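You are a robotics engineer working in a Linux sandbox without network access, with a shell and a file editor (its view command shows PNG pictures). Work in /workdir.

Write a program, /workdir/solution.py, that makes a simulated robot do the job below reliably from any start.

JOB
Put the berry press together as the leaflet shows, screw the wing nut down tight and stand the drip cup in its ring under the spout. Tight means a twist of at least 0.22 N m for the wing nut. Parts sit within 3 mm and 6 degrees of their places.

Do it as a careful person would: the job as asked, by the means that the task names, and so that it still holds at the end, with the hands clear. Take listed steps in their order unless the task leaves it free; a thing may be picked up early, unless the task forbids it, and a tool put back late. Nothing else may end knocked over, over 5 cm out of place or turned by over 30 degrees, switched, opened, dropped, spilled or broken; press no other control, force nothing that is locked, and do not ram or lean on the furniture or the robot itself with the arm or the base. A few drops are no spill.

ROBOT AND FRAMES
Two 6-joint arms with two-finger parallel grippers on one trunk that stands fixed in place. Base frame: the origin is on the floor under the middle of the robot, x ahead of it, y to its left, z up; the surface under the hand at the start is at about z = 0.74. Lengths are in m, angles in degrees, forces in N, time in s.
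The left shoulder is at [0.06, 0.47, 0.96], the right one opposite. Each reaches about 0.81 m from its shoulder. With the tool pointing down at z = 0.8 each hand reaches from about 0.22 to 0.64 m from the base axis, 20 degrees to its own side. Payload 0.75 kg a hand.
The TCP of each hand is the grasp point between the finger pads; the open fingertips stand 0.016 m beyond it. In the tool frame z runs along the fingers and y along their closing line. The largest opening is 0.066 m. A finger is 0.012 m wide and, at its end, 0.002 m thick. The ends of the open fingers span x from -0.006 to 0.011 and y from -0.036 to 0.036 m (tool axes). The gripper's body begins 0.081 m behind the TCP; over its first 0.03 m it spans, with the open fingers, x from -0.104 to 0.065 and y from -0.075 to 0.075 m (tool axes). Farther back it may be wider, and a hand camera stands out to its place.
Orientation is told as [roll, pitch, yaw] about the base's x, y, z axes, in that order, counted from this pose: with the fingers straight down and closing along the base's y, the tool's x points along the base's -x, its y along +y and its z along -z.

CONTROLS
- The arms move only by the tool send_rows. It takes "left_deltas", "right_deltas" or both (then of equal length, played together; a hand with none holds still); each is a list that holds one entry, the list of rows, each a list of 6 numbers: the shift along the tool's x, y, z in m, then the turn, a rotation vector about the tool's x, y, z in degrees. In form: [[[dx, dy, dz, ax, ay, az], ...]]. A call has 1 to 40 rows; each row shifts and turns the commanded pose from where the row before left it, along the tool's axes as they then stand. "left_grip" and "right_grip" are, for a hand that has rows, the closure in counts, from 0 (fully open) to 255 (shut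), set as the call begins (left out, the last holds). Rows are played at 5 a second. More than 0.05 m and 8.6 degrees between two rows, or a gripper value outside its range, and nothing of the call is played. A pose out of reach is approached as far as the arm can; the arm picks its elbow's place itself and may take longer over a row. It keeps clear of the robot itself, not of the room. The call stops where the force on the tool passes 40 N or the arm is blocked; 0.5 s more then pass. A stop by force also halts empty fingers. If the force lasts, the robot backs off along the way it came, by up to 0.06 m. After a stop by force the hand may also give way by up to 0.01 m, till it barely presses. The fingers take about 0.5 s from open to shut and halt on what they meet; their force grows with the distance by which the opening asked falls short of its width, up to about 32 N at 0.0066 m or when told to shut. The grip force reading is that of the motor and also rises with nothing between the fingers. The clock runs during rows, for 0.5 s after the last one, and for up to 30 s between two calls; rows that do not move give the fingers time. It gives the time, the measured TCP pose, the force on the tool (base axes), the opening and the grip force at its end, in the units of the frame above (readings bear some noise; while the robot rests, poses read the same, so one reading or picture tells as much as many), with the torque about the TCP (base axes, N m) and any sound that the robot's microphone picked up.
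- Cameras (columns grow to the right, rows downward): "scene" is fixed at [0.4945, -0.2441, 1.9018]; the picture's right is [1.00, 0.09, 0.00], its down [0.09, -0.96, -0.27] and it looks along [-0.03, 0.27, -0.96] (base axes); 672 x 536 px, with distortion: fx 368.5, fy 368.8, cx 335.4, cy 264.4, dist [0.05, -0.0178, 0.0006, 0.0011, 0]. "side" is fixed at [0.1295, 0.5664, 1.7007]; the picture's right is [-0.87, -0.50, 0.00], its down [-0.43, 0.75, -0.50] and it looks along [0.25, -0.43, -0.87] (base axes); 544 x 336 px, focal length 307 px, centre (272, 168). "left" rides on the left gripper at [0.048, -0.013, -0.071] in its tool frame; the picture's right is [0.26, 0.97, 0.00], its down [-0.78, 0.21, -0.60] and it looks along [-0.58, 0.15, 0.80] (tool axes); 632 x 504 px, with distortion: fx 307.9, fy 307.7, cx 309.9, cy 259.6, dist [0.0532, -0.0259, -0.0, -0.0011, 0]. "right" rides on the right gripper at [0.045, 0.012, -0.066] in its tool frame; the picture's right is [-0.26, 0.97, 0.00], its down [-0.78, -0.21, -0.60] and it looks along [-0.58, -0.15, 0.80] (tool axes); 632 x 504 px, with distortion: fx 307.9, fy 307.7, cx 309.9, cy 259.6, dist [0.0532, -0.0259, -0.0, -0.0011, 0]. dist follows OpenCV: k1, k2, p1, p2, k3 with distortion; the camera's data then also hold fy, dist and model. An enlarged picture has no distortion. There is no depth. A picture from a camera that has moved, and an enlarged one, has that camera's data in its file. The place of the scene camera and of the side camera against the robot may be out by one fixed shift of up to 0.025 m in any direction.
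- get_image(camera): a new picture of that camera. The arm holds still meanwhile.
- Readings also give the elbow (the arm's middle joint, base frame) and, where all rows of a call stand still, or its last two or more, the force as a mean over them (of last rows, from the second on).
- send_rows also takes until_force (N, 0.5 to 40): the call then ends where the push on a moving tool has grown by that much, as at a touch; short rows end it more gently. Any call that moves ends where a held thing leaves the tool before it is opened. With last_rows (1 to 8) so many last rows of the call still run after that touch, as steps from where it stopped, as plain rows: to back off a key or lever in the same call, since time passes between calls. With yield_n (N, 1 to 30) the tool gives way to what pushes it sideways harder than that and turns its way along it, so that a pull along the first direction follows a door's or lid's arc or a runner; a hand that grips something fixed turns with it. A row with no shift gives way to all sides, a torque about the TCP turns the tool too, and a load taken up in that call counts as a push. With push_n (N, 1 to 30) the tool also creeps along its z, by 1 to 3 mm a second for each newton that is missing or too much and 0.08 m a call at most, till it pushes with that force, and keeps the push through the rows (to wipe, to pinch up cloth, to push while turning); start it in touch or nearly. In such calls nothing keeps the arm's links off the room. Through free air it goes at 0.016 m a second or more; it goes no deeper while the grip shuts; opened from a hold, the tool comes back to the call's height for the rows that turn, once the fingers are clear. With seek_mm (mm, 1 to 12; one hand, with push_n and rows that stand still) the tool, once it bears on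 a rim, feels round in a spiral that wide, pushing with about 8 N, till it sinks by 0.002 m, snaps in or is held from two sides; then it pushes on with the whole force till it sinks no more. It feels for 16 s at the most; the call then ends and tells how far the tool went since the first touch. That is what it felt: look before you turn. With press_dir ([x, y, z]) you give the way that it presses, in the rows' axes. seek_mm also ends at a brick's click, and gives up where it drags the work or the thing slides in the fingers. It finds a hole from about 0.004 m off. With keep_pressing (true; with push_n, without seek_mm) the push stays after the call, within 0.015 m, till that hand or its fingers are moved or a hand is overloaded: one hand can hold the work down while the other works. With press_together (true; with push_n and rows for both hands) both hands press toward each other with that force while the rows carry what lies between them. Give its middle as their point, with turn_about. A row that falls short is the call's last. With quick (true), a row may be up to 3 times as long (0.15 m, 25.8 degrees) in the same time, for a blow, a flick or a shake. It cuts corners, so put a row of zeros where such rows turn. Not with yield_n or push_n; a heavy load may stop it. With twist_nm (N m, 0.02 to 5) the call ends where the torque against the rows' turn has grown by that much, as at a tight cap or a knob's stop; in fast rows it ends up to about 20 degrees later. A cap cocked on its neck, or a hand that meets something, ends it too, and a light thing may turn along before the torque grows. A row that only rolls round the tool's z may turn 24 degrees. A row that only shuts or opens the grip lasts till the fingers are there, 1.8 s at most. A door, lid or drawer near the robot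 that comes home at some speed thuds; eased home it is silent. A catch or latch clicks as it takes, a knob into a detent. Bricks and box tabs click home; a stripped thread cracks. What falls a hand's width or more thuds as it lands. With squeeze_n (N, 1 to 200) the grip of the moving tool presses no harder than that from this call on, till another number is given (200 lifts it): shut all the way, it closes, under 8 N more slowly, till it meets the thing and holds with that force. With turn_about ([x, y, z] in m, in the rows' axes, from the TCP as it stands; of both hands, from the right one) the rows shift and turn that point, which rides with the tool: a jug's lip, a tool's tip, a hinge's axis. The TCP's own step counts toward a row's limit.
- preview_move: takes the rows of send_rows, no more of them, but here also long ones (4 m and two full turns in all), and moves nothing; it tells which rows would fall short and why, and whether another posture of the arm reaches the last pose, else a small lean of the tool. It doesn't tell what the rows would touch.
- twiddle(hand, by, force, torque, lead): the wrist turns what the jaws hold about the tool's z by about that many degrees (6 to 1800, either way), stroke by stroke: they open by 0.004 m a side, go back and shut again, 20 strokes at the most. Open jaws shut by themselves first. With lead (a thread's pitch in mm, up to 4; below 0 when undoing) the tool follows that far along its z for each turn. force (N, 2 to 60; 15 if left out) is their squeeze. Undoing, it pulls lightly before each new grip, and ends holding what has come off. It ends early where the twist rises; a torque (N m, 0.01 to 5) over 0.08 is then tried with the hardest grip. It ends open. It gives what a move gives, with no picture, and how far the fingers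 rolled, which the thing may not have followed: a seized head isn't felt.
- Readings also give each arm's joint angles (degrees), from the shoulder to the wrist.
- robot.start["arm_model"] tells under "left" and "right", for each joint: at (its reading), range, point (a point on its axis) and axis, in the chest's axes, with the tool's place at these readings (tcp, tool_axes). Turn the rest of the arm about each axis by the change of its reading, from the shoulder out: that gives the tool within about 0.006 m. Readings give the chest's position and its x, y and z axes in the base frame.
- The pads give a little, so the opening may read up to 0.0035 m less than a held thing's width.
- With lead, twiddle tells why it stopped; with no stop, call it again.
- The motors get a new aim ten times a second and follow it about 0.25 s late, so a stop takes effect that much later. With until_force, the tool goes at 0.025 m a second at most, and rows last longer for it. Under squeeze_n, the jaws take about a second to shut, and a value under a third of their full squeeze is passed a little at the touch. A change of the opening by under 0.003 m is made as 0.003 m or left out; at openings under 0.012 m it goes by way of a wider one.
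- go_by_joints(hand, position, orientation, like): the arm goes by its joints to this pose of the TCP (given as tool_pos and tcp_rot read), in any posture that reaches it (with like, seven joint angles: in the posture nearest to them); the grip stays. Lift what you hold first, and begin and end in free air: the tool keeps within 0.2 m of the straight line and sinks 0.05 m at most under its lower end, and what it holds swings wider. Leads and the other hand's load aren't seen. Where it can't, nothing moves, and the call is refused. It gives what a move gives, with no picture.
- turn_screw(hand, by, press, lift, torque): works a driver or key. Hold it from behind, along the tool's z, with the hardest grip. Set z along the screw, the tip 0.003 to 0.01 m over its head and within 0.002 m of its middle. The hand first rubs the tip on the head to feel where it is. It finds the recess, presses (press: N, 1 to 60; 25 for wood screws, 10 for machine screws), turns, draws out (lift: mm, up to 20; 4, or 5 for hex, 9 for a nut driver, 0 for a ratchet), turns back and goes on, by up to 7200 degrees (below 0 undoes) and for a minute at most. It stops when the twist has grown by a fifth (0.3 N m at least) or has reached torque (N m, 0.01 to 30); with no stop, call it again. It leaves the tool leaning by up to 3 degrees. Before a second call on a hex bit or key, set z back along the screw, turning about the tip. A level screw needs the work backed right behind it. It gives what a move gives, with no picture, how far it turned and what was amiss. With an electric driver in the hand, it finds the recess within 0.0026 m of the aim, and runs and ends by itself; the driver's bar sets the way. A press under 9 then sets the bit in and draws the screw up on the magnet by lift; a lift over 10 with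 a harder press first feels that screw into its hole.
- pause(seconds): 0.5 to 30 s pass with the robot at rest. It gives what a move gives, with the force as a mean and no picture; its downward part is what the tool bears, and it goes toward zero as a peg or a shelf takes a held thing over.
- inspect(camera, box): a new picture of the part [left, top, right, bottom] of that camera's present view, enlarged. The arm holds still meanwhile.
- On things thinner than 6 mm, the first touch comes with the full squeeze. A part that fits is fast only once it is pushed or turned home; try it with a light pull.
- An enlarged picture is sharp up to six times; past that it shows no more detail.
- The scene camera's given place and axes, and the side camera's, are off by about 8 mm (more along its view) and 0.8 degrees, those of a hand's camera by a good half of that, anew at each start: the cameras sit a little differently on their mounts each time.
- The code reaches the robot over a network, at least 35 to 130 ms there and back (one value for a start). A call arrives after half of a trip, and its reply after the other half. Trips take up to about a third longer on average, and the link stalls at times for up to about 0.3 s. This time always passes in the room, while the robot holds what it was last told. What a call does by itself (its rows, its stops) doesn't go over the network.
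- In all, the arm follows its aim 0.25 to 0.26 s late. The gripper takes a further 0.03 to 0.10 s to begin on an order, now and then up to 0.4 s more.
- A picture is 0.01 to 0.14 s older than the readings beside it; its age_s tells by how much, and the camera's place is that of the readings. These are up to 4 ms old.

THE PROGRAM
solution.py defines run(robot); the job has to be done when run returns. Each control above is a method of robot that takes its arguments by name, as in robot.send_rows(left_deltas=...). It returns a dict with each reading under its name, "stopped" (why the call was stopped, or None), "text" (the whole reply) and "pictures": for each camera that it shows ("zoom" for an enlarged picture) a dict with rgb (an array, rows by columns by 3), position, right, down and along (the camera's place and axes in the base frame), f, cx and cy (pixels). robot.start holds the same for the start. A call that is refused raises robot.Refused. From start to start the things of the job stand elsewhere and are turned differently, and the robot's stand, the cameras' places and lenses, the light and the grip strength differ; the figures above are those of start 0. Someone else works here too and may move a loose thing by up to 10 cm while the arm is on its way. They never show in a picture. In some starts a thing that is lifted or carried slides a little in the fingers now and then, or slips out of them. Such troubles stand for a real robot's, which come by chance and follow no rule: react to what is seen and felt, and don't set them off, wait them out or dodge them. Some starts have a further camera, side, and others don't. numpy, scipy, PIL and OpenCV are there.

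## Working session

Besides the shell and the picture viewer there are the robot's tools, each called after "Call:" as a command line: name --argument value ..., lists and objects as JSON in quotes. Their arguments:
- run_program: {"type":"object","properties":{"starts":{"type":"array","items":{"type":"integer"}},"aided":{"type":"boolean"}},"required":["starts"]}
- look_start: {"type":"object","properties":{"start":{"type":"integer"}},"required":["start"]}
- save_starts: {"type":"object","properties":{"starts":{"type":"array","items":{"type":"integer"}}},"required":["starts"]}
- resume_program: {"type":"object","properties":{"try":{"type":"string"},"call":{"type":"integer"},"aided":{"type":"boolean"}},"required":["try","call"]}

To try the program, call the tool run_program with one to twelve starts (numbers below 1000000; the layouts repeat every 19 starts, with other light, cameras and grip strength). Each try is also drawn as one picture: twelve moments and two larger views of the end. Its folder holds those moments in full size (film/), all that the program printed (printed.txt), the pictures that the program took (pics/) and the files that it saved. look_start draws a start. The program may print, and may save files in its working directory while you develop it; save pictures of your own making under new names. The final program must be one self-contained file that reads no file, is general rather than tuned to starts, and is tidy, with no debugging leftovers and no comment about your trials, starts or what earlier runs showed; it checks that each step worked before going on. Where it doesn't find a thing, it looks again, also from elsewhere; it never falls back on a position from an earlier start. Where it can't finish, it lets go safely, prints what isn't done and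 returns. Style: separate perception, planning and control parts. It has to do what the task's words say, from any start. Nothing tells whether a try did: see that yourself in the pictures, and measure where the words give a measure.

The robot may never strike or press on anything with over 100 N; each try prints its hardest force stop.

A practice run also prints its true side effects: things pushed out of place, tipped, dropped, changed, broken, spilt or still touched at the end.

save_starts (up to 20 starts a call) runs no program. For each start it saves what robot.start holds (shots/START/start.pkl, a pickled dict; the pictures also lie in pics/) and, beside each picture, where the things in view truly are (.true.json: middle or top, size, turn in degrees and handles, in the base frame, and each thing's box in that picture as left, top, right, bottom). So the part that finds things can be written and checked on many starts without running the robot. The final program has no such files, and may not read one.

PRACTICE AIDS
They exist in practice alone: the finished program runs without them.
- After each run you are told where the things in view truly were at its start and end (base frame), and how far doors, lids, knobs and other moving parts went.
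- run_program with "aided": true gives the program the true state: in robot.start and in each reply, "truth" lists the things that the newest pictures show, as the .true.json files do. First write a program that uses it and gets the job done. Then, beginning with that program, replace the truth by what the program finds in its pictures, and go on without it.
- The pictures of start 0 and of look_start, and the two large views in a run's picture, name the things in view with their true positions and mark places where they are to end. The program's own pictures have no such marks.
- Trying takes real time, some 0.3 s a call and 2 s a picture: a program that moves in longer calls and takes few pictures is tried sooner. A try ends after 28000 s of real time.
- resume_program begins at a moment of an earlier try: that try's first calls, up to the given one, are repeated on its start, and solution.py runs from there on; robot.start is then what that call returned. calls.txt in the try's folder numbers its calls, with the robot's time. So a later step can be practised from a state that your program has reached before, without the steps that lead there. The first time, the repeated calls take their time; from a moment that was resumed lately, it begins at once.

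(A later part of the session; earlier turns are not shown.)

View /workdir/dev/m0.png

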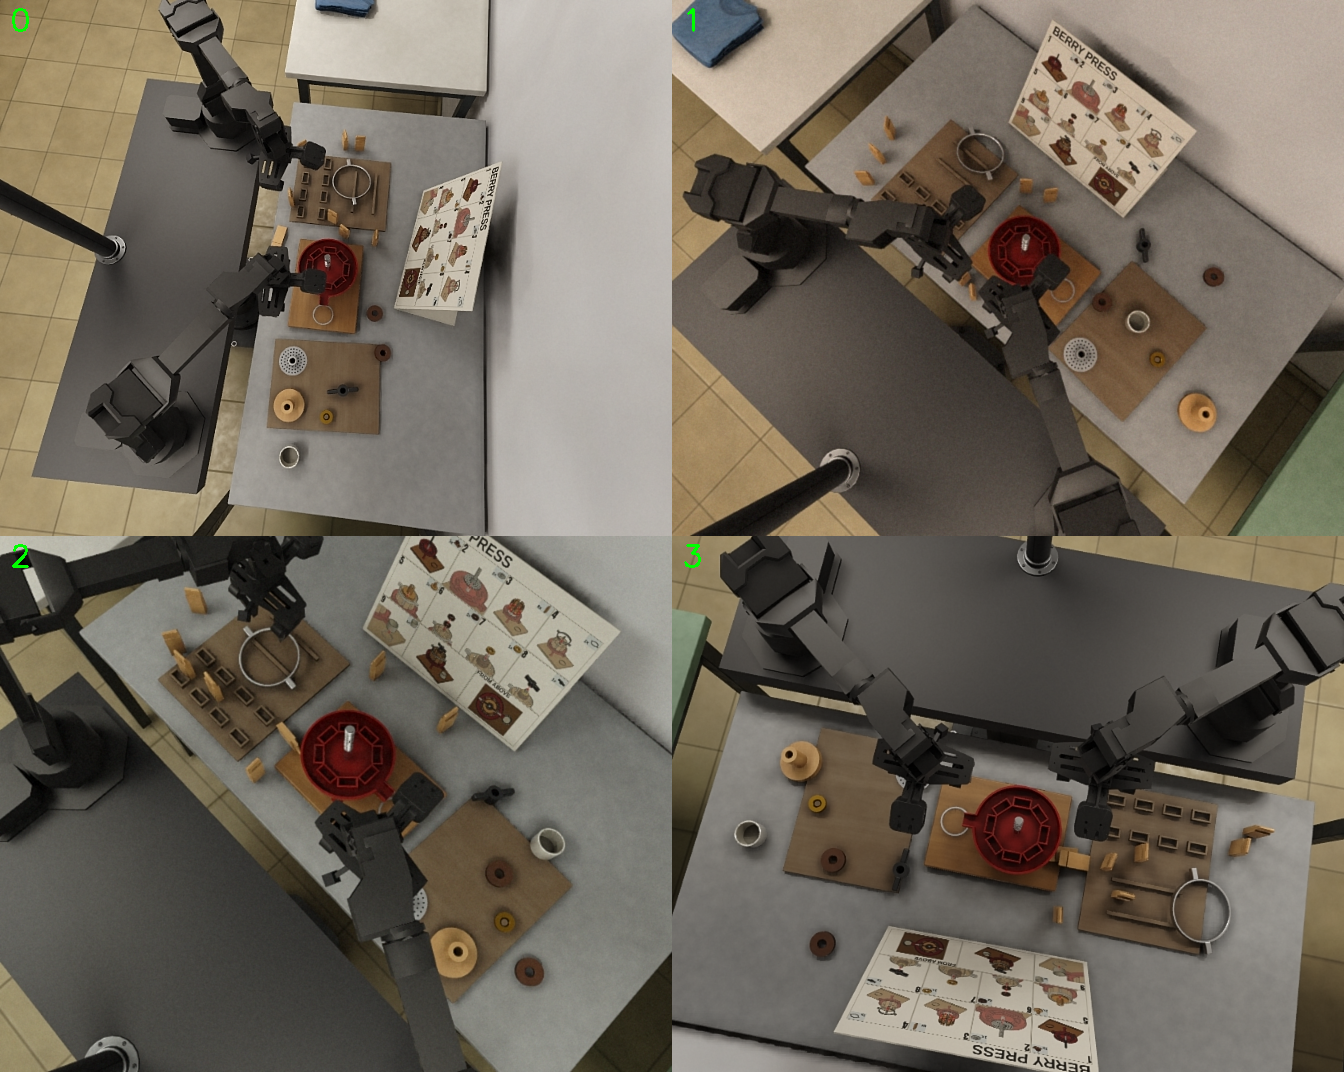

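View /workdir/dev/m1.png

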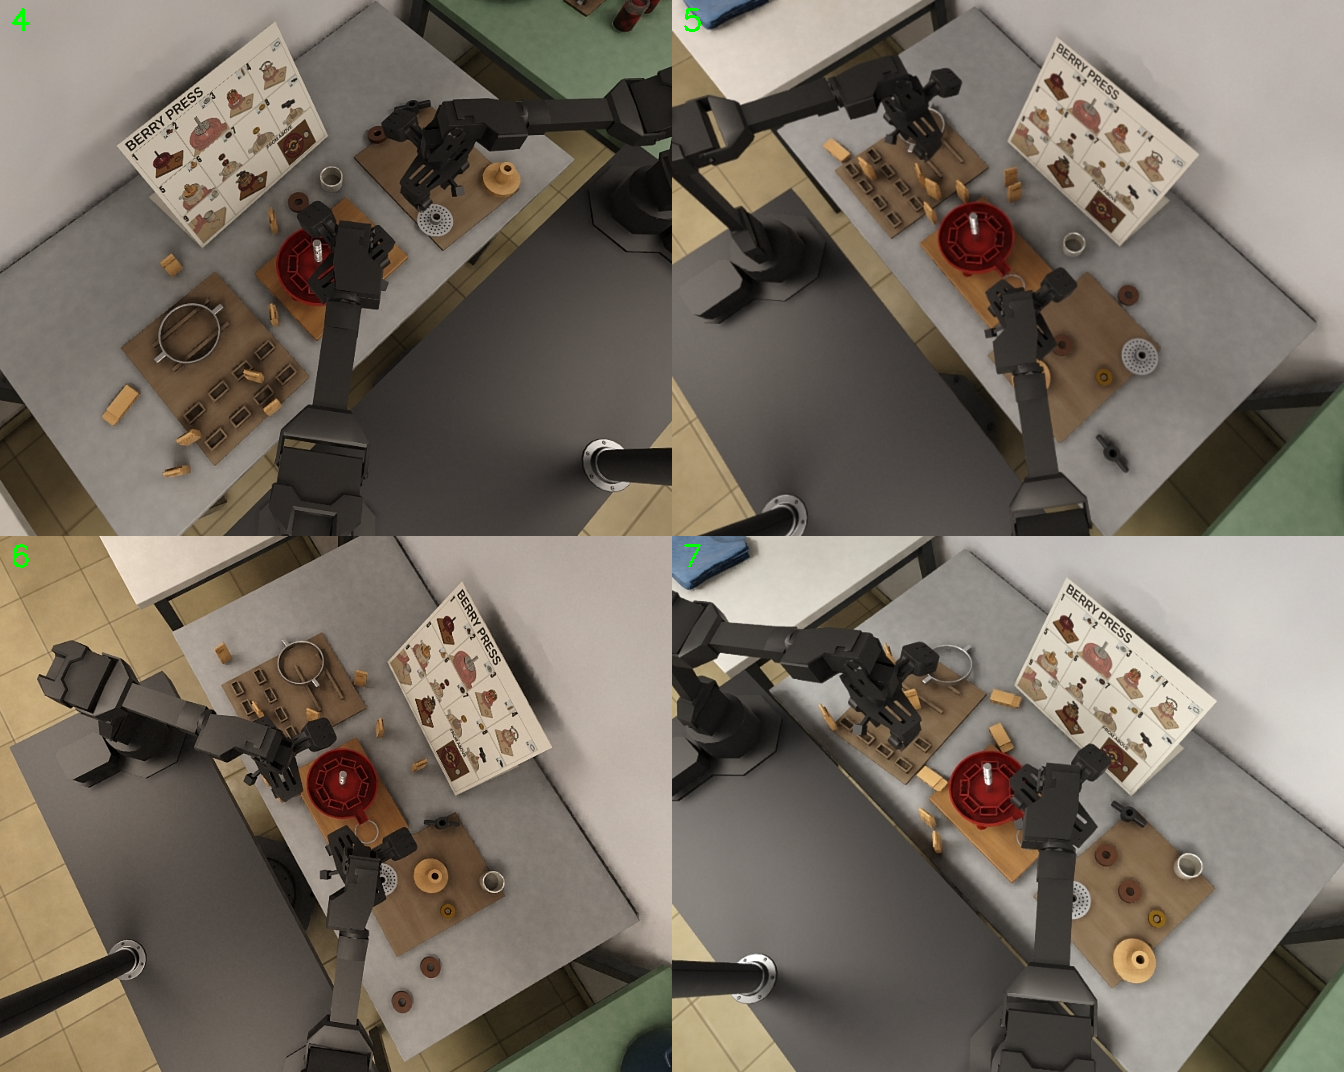

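View /workdir/dev/m2.png

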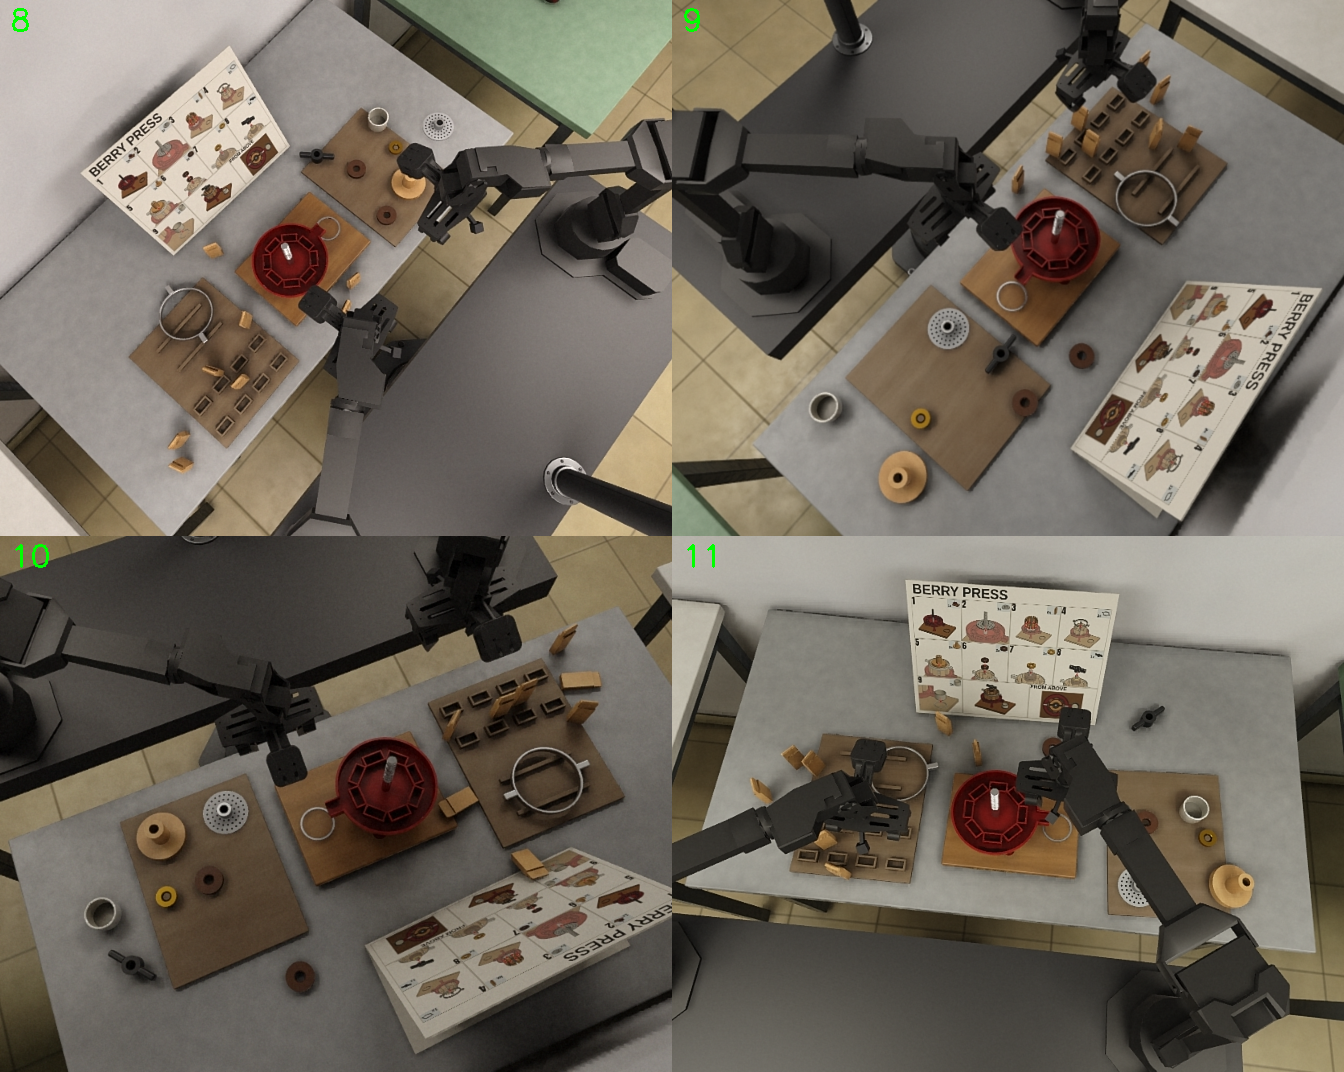

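View /workdir/dev/m3.png

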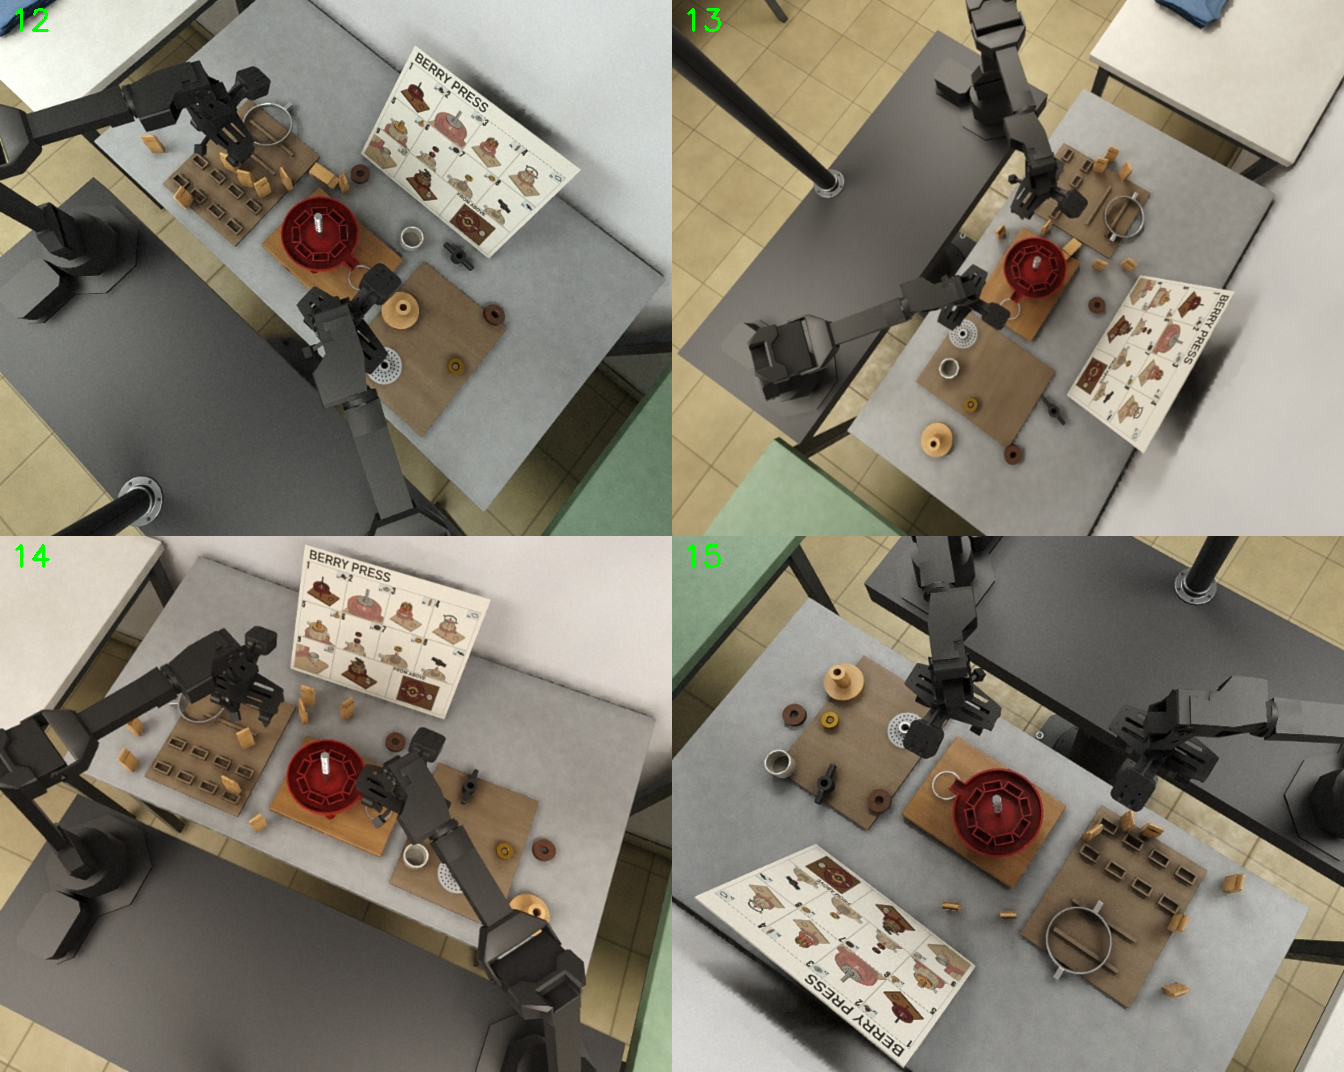

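View /workdir/dev/m4.png

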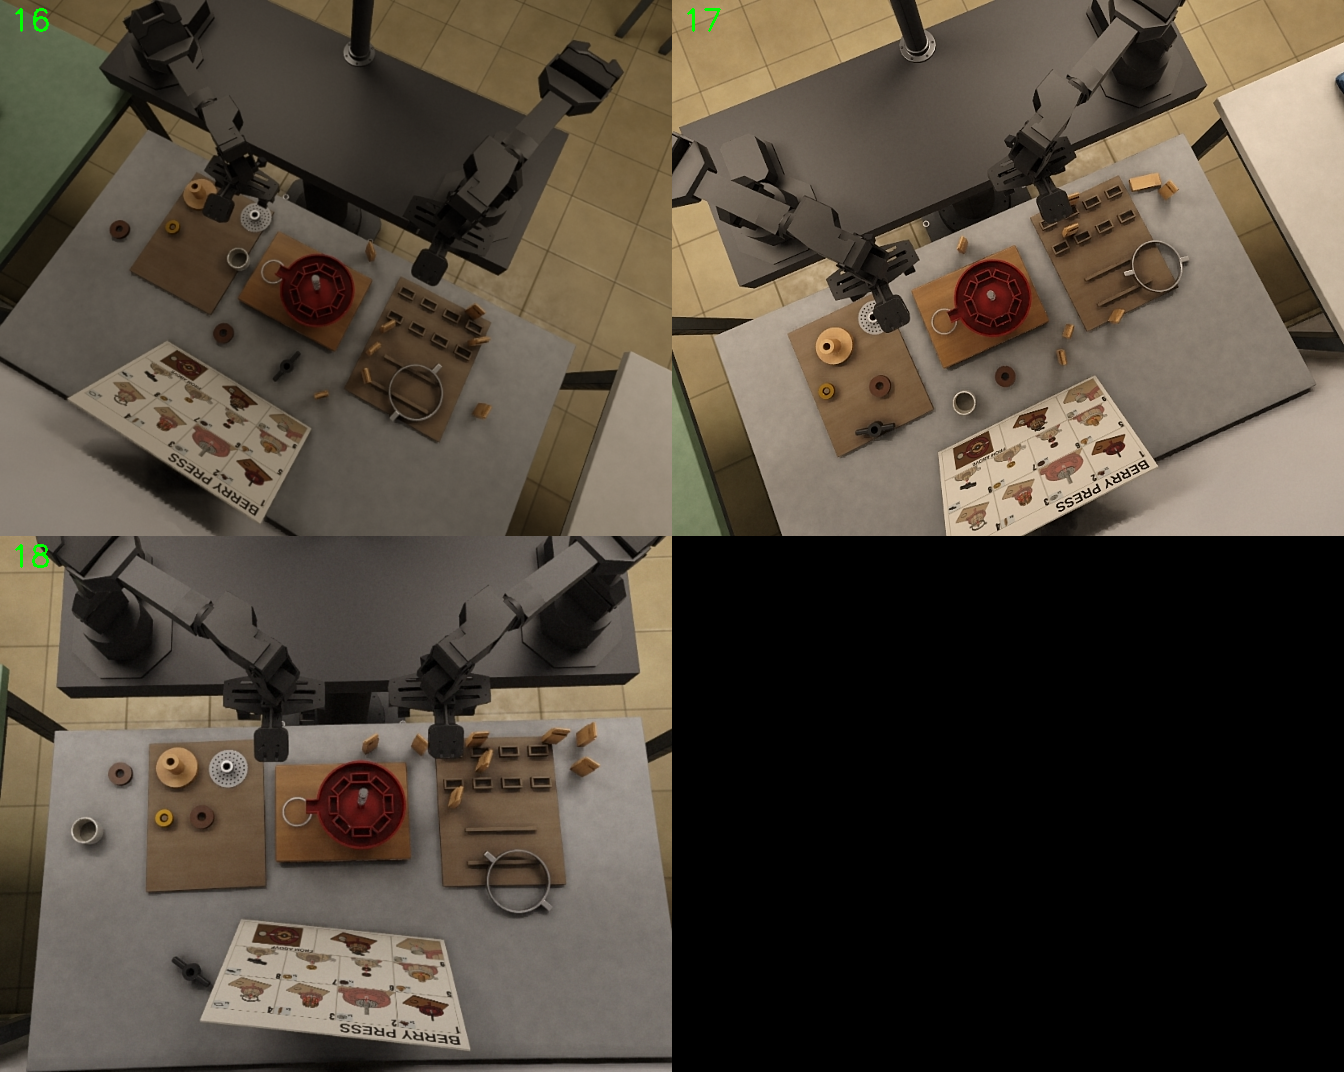

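```bash
cd /workdir; cat > dev/tt.py <<'E'
import json, glob
for i in range(19):
    th={}
    for f in sorted(glob.glob(f'shots/{i}/pics/*.true.json')):
        for t in json.load(open(f))['things']:
            th[(t['name'],tuple(t['centre']))]=t
    print('---',i)
    st=[t for k,t in sorted(th.items()) if 'stave' in k[0]]
    print(' staves',len(st),' '.join(f"({t['centre'][0]:.2f},{t['centre'][1]:.2f},{t['centre'][2]:.3f} t{t['tilt']})" for t in st))
    print(' ',' '.join(f"{t['name'].split()[-1]}({t['centre'][0]:.2f},{t['centre'][1]:.2f},{t['centre'][2]:.3f} t{t['tilt']})" for k,t in sorted(th.items()) if 'stave' not in k[0]))
E
python3 dev/tt.py
cat > solution.py <<'E'
import numpy as np
from PIL import Image
def run(robot):
    p=robot.start['pictures']['scene']
    r=robot.inspect(camera='scene',box=[230,40,450,195])
    print(r['text'])
    for i,(a,b) in enumerate([(232,60),(305,62),(375,66),(232,105),(305,108),(375,110),(232,145),(305,145),(365,145)]):
        robot.inspect(camera='scene',box=[a,b,a+80,b+55])
E
```

```text
--- 0
 staves 8 (0.26,0.12,0.747 t90) (0.29,0.25,0.787 t0) (0.30,0.43,0.787 t0) (0.43,0.20,0.787 t0) (0.44,0.49,0.779 t0) (0.47,0.16,0.779 t0) (0.49,0.48,0.779 t0) (0.58,0.15,0.779 t0)
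  cup(0.39,-0.51,0.757 t0) plate(0.37,-0.38,0.778 t0) disc(0.36,-0.26,0.759 t0) block(0.60,-0.09,0.745 t0) block(0.63,-0.21,0.752 t16) hoop(0.48,0.34,0.761 t4) washer(0.48,-0.40,0.760 t0) nut(0.52,-0.33,0.760 t0)
--- 1
 staves 8 (0.28,0.06,0.779 t0) (0.29,0.10,0.779 t0) (0.31,0.32,0.787 t0) (0.32,0.48,0.779 t0) (0.39,0.50,0.779 t0) (0.47,0.53,0.779 t0) (0.59,0.14,0.779 t0) (0.61,0.07,0.779 t0)
  cup(0.50,-0.31,0.765 t0) plate(0.42,-0.55,0.770 t0) disc(0.34,-0.25,0.759 t0) block(0.48,-0.21,0.753 t0) block(0.73,-0.39,0.745 t0) hoop(0.58,0.30,0.762 t13) washer(0.46,-0.40,0.760 t0) nut(0.67,-0.20,0.752 t0)
--- 2
 staves 8 (0.30,0.23,0.779 t0) (0.34,0.50,0.787 t0) (0.35,0.42,0.787 t0) (0.36,0.56,0.779 t0) (0.39,0.24,0.770 t68) (0.46,0.61,0.779 t0) (0.63,0.23,0.779 t0) (0.65,0.05,0.779 t0)
  cup(0.60,-0.26,0.762 t13) plate(0.33,-0.27,0.778 t0) disc(0.33,-0.15,0.759 t0) block(0.40,-0.39,0.745 t0) block(0.50,-0.23,0.753 t0) hoop(0.49,0.41,0.765 t9) washer(0.43,-0.30,0.760 t0) nut(0.60,-0.12,0.758 t16)
--- 3
 staves 8 (0.29,0.57,0.779 t0) (0.33,0.54,0.779 t0) (0.38,0.34,0.787 t0) (0.41,0.27,0.787 t0) (0.41,0.17,0.767 t57) (0.42,0.20,0.767 t57) (0.47,0.31,0.787 t0) (0.54,0.19,0.779 t0)
  cup(0.50,-0.48,0.757 t0) plate(0.32,-0.42,0.775 t7) disc(0.30,-0.17,0.759 t0) block(0.52,-0.30,0.753 t0) block(0.69,-0.28,0.745 t0) hoop(0.47,0.48,0.758 t10) washer(0.41,-0.36,0.760 t0) nut(0.51,-0.15,0.760 t0)
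--- 4
 staves 8 (0.29,0.38,0.787 t0) (0.33,0.59,0.779 t0) (0.36,0.54,0.787 t0) (0.36,0.37,0.787 t0) (0.43,0.26,0.779 t0) (0.51,0.61,0.747 t90) (0.60,0.11,0.779 t0) (0.67,0.35,0.779 t0)
  cup(0.60,-0.07,0.757 t0) plate(0.32,-0.36,0.778 t0) disc(0.36,-0.17,0.759 t0) block(0.61,0.03,0.745 t0) block(0.62,-0.24,0.752 t14) hoop(0.53,0.41,0.765 t0) washer(0.45,-0.35,0.760 t0) nut(0.61,-0.36,0.757 t21)
--- 5
 staves 8 (0.33,0.69,0.747 t90) (0.35,0.56,0.787 t0) (0.40,0.36,0.779 t0) (0.45,0.46,0.787 t0) (0.45,0.41,0.787 t0) (0.50,0.36,0.779 t0) (0.60,0.27,0.779 t0) (0.62,0.31,0.779 t0)
  cup(0.63,0.07,0.757 t0) plate(0.33,-0.10,0.778 t0) disc(0.56,-0.23,0.759 t0) block(0.44,-0.10,0.753 t0) block(0.64,-0.11,0.745 t0) hoop(0.54,0.59,0.761 t5) washer(0.46,-0.21,0.760 t0) nut(0.36,-0.34,0.752 t0)
--- 6
 staves 8 (0.28,0.24,0.779 t0) (0.29,0.18,0.779 t0) (0.34,0.60,0.779 t0) (0.34,0.41,0.787 t0) (0.47,0.33,0.787 t0) (0.61,0.21,0.779 t0) (0.63,0.36,0.779 t0) (0.65,0.07,0.779 t0)
  cup(0.65,-0.28,0.765 t0) plate(0.53,-0.19,0.778 t0) disc(0.41,-0.14,0.759 t0) block(0.30,-0.42,0.745 t0) block(0.41,-0.39,0.745 t0) hoop(0.51,0.48,0.761 t5) washer(0.52,-0.29,0.760 t0) nut(0.62,-0.09,0.760 t0)
--- 7
 staves 8 (0.23,-0.03,0.779 t0) (0.24,0.39,0.787 t0) (0.25,0.03,0.779 t0) (0.32,0.10,0.755 t78) (0.42,0.29,0.787 t0) (0.47,0.42,0.787 t0) (0.52,0.07,0.747 t90) (0.61,0.14,0.747 t90)
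  cup(0.59,-0.46,0.765 t0) plate(0.35,-0.51,0.778 t0) disc(0.35,-0.33,0.759 t0) block(0.46,-0.41,0.753 t0) block(0.48,-0.32,0.753 t0) hoop(0.57,0.32,0.759 t8) washer(0.45,-0.48,0.760 t0) nut(0.59,-0.29,0.760 t0)
--- 8
 staves 8 (0.37,0.02,0.779 t0) (0.40,-0.05,0.779 t0) (0.42,0.52,0.779 t0) (0.44,0.30,0.787 t0) (0.46,0.48,0.779 t0) (0.51,0.33,0.787 t0) (0.53,0.19,0.787 t0) (0.71,0.12,0.779 t0)
  cup(0.64,-0.43,0.765 t0) plate(0.46,-0.34,0.778 t0) disc(0.51,-0.53,0.751 t0) block(0.45,-0.24,0.753 t0) block(0.59,-0.29,0.753 t0) hoop(0.66,0.28,0.760 t5) washer(0.55,-0.40,0.760 t0) nut(0.69,-0.25,0.760 t0)
--- 9
 staves 8 (0.28,-0.01,0.779 t0) (0.29,0.11,0.787 t0) (0.29,0.20,0.787 t0) (0.32,0.41,0.779 t0) (0.35,0.16,0.787 t0) (0.39,0.38,0.779 t0) (0.45,0.27,0.787 t0) (0.51,0.31,0.787 t0)
  cup(0.30,-0.61,0.757 t0) plate(0.50,-0.61,0.770 t0) disc(0.38,-0.35,0.759 t0) block(0.59,-0.36,0.753 t0) block(0.62,-0.22,0.745 t0) hoop(0.52,0.14,0.761 t5) washer(0.46,-0.51,0.760 t0) nut(0.50,-0.32,0.760 t0)
--- 10
 staves 8 (0.28,0.58,0.779 t0) (0.36,0.45,0.787 t0) (0.36,0.40,0.787 t0) (0.36,0.59,0.747 t90) (0.37,0.29,0.787 t0) (0.43,0.53,0.787 t0) (0.50,0.24,0.759 t71) (0.66,0.30,0.771 t45)
  cup(0.44,-0.42,0.757 t0) plate(0.35,-0.28,0.778 t0) disc(0.35,-0.16,0.759 t0) block(0.46,-0.23,0.753 t0) block(0.68,-0.14,0.745 t0) hoop(0.53,0.41,0.765 t0) washer(0.46,-0.31,0.760 t0) nut(0.55,-0.40,0.752 t0)
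--- 11
 staves 8 (0.29,0.18,0.787 t0) (0.35,0.22,0.787 t0) (0.45,0.38,0.779 t0) (0.45,0.24,0.787 t0) (0.52,0.28,0.787 t0) (0.53,0.32,0.779 t0) (0.59,-0.07,0.779 t0) (0.65,0.01,0.779 t0)
  cup(0.51,-0.55,0.765 t0) plate(0.35,-0.63,0.777 t11) disc(0.33,-0.44,0.759 t0) block(0.47,-0.46,0.753 t0) block(0.63,-0.24,0.745 t0) hoop(0.52,0.10,0.761 t5) washer(0.45,-0.58,0.760 t0) nut(0.72,-0.46,0.752 t0)
--- 12
 staves 8 (0.29,0.44,0.787 t0) (0.34,0.60,0.779 t0) (0.43,0.36,0.787 t0) (0.43,0.42,0.787 t0) (0.44,0.32,0.787 t0) (0.49,0.29,0.787 t0) (0.57,0.24,0.747 t90) (0.58,0.18,0.779 t0)
  cup(0.59,-0.04,0.757 t0) plate(0.44,-0.13,0.778 t0) disc(0.32,-0.19,0.759 t0) block(0.59,-0.30,0.753 t17) block(0.64,0.17,0.745 t0) hoop(0.57,0.44,0.760 t5) washer(0.43,-0.31,0.760 t0) nut(0.64,-0.15,0.752 t0)
--- 13
 staves 8 (0.29,0.17,0.779 t0) (0.40,0.26,0.779 t0) (0.43,0.52,0.787 t0) (0.44,0.57,0.779 t0) (0.49,0.24,0.760 t71) (0.51,0.54,0.787 t0) (0.59,0.24,0.779 t0) (0.66,0.29,0.779 t0)
  cup(0.39,-0.25,0.765 t0) plate(0.47,-0.43,0.770 t0) disc(0.36,-0.15,0.759 t0) block(0.65,0.14,0.745 t0) block(0.66,-0.34,0.750 t11) hoop(0.58,0.42,0.763 t13) washer(0.49,-0.30,0.760 t0) nut(0.70,-0.18,0.752 t0)
--- 14
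 staves 8 (0.29,0.23,0.779 t0) (0.30,0.58,0.779 t0) (0.34,0.32,0.787 t0) (0.39,0.62,0.779 t0) (0.46,0.35,0.787 t0) (0.59,0.25,0.779 t0) (0.63,0.26,0.779 t0) (0.64,0.16,0.779 t0)
  cup(0.36,-0.13,0.765 t0) plate(0.35,-0.40,0.770 t0) disc(0.37,-0.23,0.759 t0) block(0.50,-0.39,0.745 t0) block(0.62,0.02,0.745 t0) hoop(0.52,0.50,0.760 t7) washer(0.46,-0.31,0.760 t0) nut(0.57,-0.19,0.760 t0)
--- 15
 staves 8 (0.29,0.20,0.787 t0) (0.29,0.39,0.779 t0) (0.30,0.15,0.787 t0) (0.36,0.10,0.787 t0) (0.42,0.33,0.787 t0) (0.53,0.39,0.779 t0) (0.59,0.04,0.779 t0) (0.64,-0.06,0.779 t0)
  cup(0.60,-0.53,0.765 t0) plate(0.37,-0.54,0.778 t0) disc(0.38,-0.36,0.759 t0) block(0.49,-0.59,0.745 t0) block(0.54,-0.32,0.753 t0) hoop(0.56,0.19,0.762 t6) washer(0.46,-0.51,0.760 t0) nut(0.58,-0.43,0.760 t0)
--- 16
 staves 8 (0.28,0.29,0.779 t0) (0.29,0.58,0.787 t0) (0.36,0.62,0.787 t0) (0.43,0.41,0.787 t0) (0.49,0.41,0.787 t0) (0.50,0.69,0.779 t0) (0.56,0.42,0.787 t0) (0.65,0.34,0.779 t0)
  cup(0.45,-0.01,0.765 t0) plate(0.34,-0.20,0.778 t0) disc(0.33,-0.03,0.759 t0) block(0.53,-0.34,0.745 t0) block(0.63,0.05,0.745 t0) hoop(0.54,0.54,0.764 t8) washer(0.46,-0.21,0.760 t0) nut(0.63,0.24,0.752 t0)
--- 17
 staves 8 (0.28,-0.10,0.779 t0) (0.29,0.20,0.787 t0) (0.32,0.40,0.747 t90) (0.36,0.16,0.787 t0) (0.37,0.43,0.779 t0) (0.58,0.05,0.779 t0) (0.60,0.17,0.787 t0) (0.63,0.01,0.779 t0)
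  cup(0.64,-0.24,0.757 t0) plate(0.38,-0.48,0.778 t0) disc(0.36,-0.37,0.759 t0) block(0.52,-0.42,0.753 t0) block(0.62,-0.13,0.745 t0) hoop(0.53,0.32,0.760 t8) washer(0.48,-0.53,0.760 t0) nut(0.60,-0.46,0.760 t0)
--- 18
 staves 8 (0.29,0.51,0.779 t0) (0.29,0.44,0.787 t0) (0.29,0.27,0.787 t0) (0.30,0.05,0.779 t0) (0.30,0.15,0.779 t0) (0.34,0.29,0.787 t0) (0.36,0.50,0.779 t0) (0.42,0.22,0.787 t0)
  cup(0.47,-0.56,0.757 t0) plate(0.33,-0.37,0.778 t0) disc(0.34,-0.26,0.759 t0) block(0.34,-0.50,0.745 t0) block(0.44,-0.32,0.753 t0) hoop(0.59,0.34,0.759 t10) washer(0.45,-0.40,0.760 t0) nut(0.76,-0.33,0.752 t0)
```

Call:
run_program --starts '[11]'

```text
start 11: the program ran to its end; ended at 1 s after 10 calls; force stops 0; side effects: none; picture: runs/002_start11/film.png
truly, at the start (base frame, m): sieve disc middle [0.331, -0.441, 0.759], turned -87.0 degrees; basket stave middle [0.448, 0.377, 0.779], turned 117.0 degrees; basket stave middle [0.52, 0.278, 0.787], turned 64.0 degrees; basket stave middle [0.533, 0.324, 0.779], turned -132.0 degrees; basket stave middle [0.293, 0.176, 0.787], turned 164.0 degrees; basket stave middle [0.355, 0.218, 0.787], turned 34.0 degrees; basket stave middle [0.454, 0.243, 0.787], turned 25.0 degrees; basket stave middle [0.65, 0.012, 0.779], turned 151.0 degrees; basket stave middle [0.586, -0.072, 0.779], turned 107.0 degrees; steel hoop middle [0.524, 0.095, 0.761], turned 112.0 degrees; press plate middle [0.351, -0.633, 0.777], turned 13.0 degrees; spacer block middle [0.471, -0.455, 0.753], turned 61.0 degrees; spacer block middle [0.63, -0.242, 0.745], turned -140.0 degrees; thrust washer middle [0.448, -0.583, 0.76], turned -87.0 degrees; drip cup middle [0.507, -0.553, 0.765], turned 96.0 degrees; wing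 nut middle [0.724, -0.455, 0.752], turned 131.0 degrees
truly, at the end (base frame, m): sieve disc middle [0.331, -0.441, 0.759], turned -87.0 degrees; basket stave middle [0.448, 0.377, 0.779], turned 117.0 degrees; basket stave middle [0.52, 0.278, 0.787], turned 64.0 degrees; basket stave middle [0.533, 0.324, 0.779], turned -132.0 degrees; basket stave middle [0.293, 0.176, 0.787], turned 164.0 degrees; basket stave middle [0.355, 0.218, 0.787], turned 34.0 degrees; basket stave middle [0.454, 0.243, 0.787], turned 25.0 degrees; basket stave middle [0.65, 0.012, 0.779], turned 151.0 degrees; basket stave middle [0.586, -0.072, 0.779], turned 107.0 degrees; steel hoop middle [0.524, 0.095, 0.761], turned 112.0 degrees; press plate middle [0.351, -0.633, 0.777], turned 13.0 degrees; spacer block middle [0.471, -0.455, 0.753], turned 61.0 degrees; spacer block middle [0.63, -0.242, 0.745], turned -140.0 degrees; thrust washer middle [0.448, -0.583, 0.76], turned -87.0 degrees; drip cup middle [0.507, -0.553, 0.765], turned 96.0 degrees; wing nut middle [0.724, -0.455, 0.752], turned 131.0 degrees
3.06 times; it has an f, cx and cy of its own
```

```bash
cd /workdir; ls -R runs/002_start11; cat runs/002_start11/calls.txt
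```

```text
runs/002_start11:
calls.txt
film
film.png
pics
printed.txt
solution.py

runs/002_start11/film:
00_0s.png
01_0s.png
02_0s.png
03_0s.png
04_0s.png
05_0s.png
06_1s.png
07_1s.png
08_1s.png
09_1s.png
10_1s.png
11_1s.png

runs/002_start11/pics:
000_left.json
000_left.png
000_right.json
000_right.png
000_scene.json
000_scene.png
000_side.json
000_side.png
001_zoom.json
001_zoom.png
002_zoom.json
002_zoom.png
003_zoom.json
003_zoom.png
004_zoom.json
004_zoom.png
005_zoom.json
005_zoom.png
006_zoom.json
006_zoom.png
007_zoom.json
007_zoom.png
008_zoom.json
008_zoom.png
009_zoom.json
009_zoom.png
010_zoom.json
010_zoom.png
1 0.1 s inspect
2 0.3 s inspect
3 0.4 s inspect
4 0.6 s inspect
5 0.7 s inspect
6 0.8 s inspect
7 1.0 s inspect
8 1.1 s inspect
9 1.2 s inspect
10 1.4 s inspect
```

View /workdir/runs/002_start11/pics/001_zoom.png

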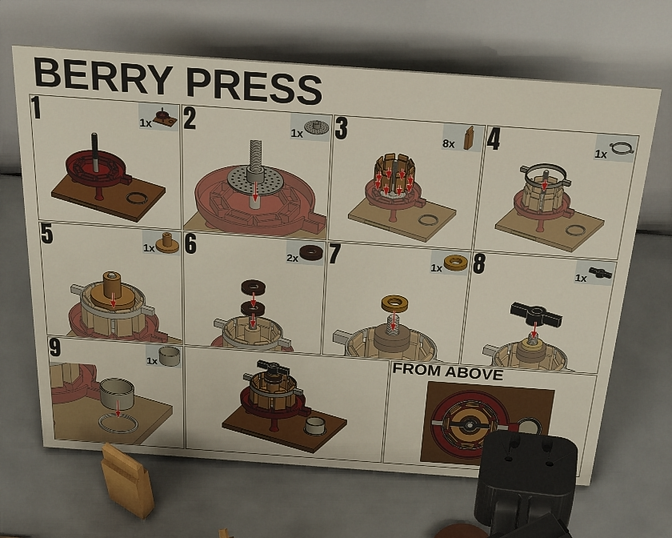

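View /workdir/runs/002_start11/film.png

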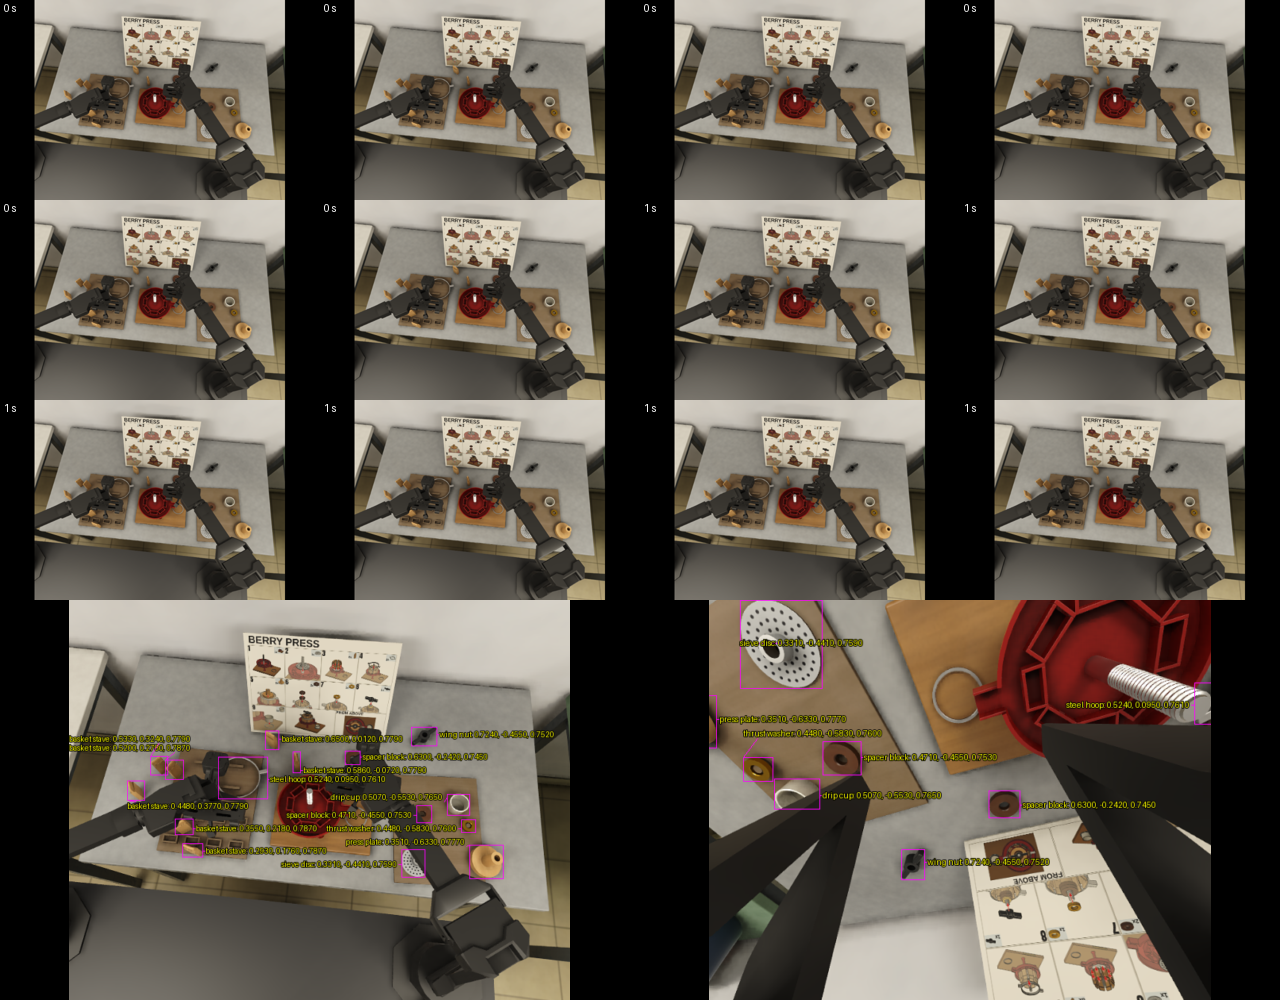

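```bash
cd /workdir; python3 -c "
import cv2,numpy as np
ims=[cv2.imread(f'runs/002_start11/pics/{i:03d}_zoom.png') for i in range(2,11)]
print([i.shape for i in ims])
cv2.imwrite('dev/a.png',np.vstack([np.hstack(ims[3*k:3*k+3]) for k in range(3)]))"; cat runs/002_start11/pics/002_zoom.json
```

```text
[(538, 672, 3), (538, 672, 3), (538, 672, 3), (538, 672, 3), (538, 672, 3), (538, 672, 3), (538, 672, 3), (538, 672, 3), (538, 672, 3)]
{"position": [0.1131, -0.1781, 1.8603], "right": [0.0861, -0.9963, 0.0], "down": [-0.9394, -0.0812, -0.333], "along": [0.3318, 0.0287, -0.9429], "f": 4422.6, "cx": 868.6, "cy": 1751.7, "age_s": 0.051}
```

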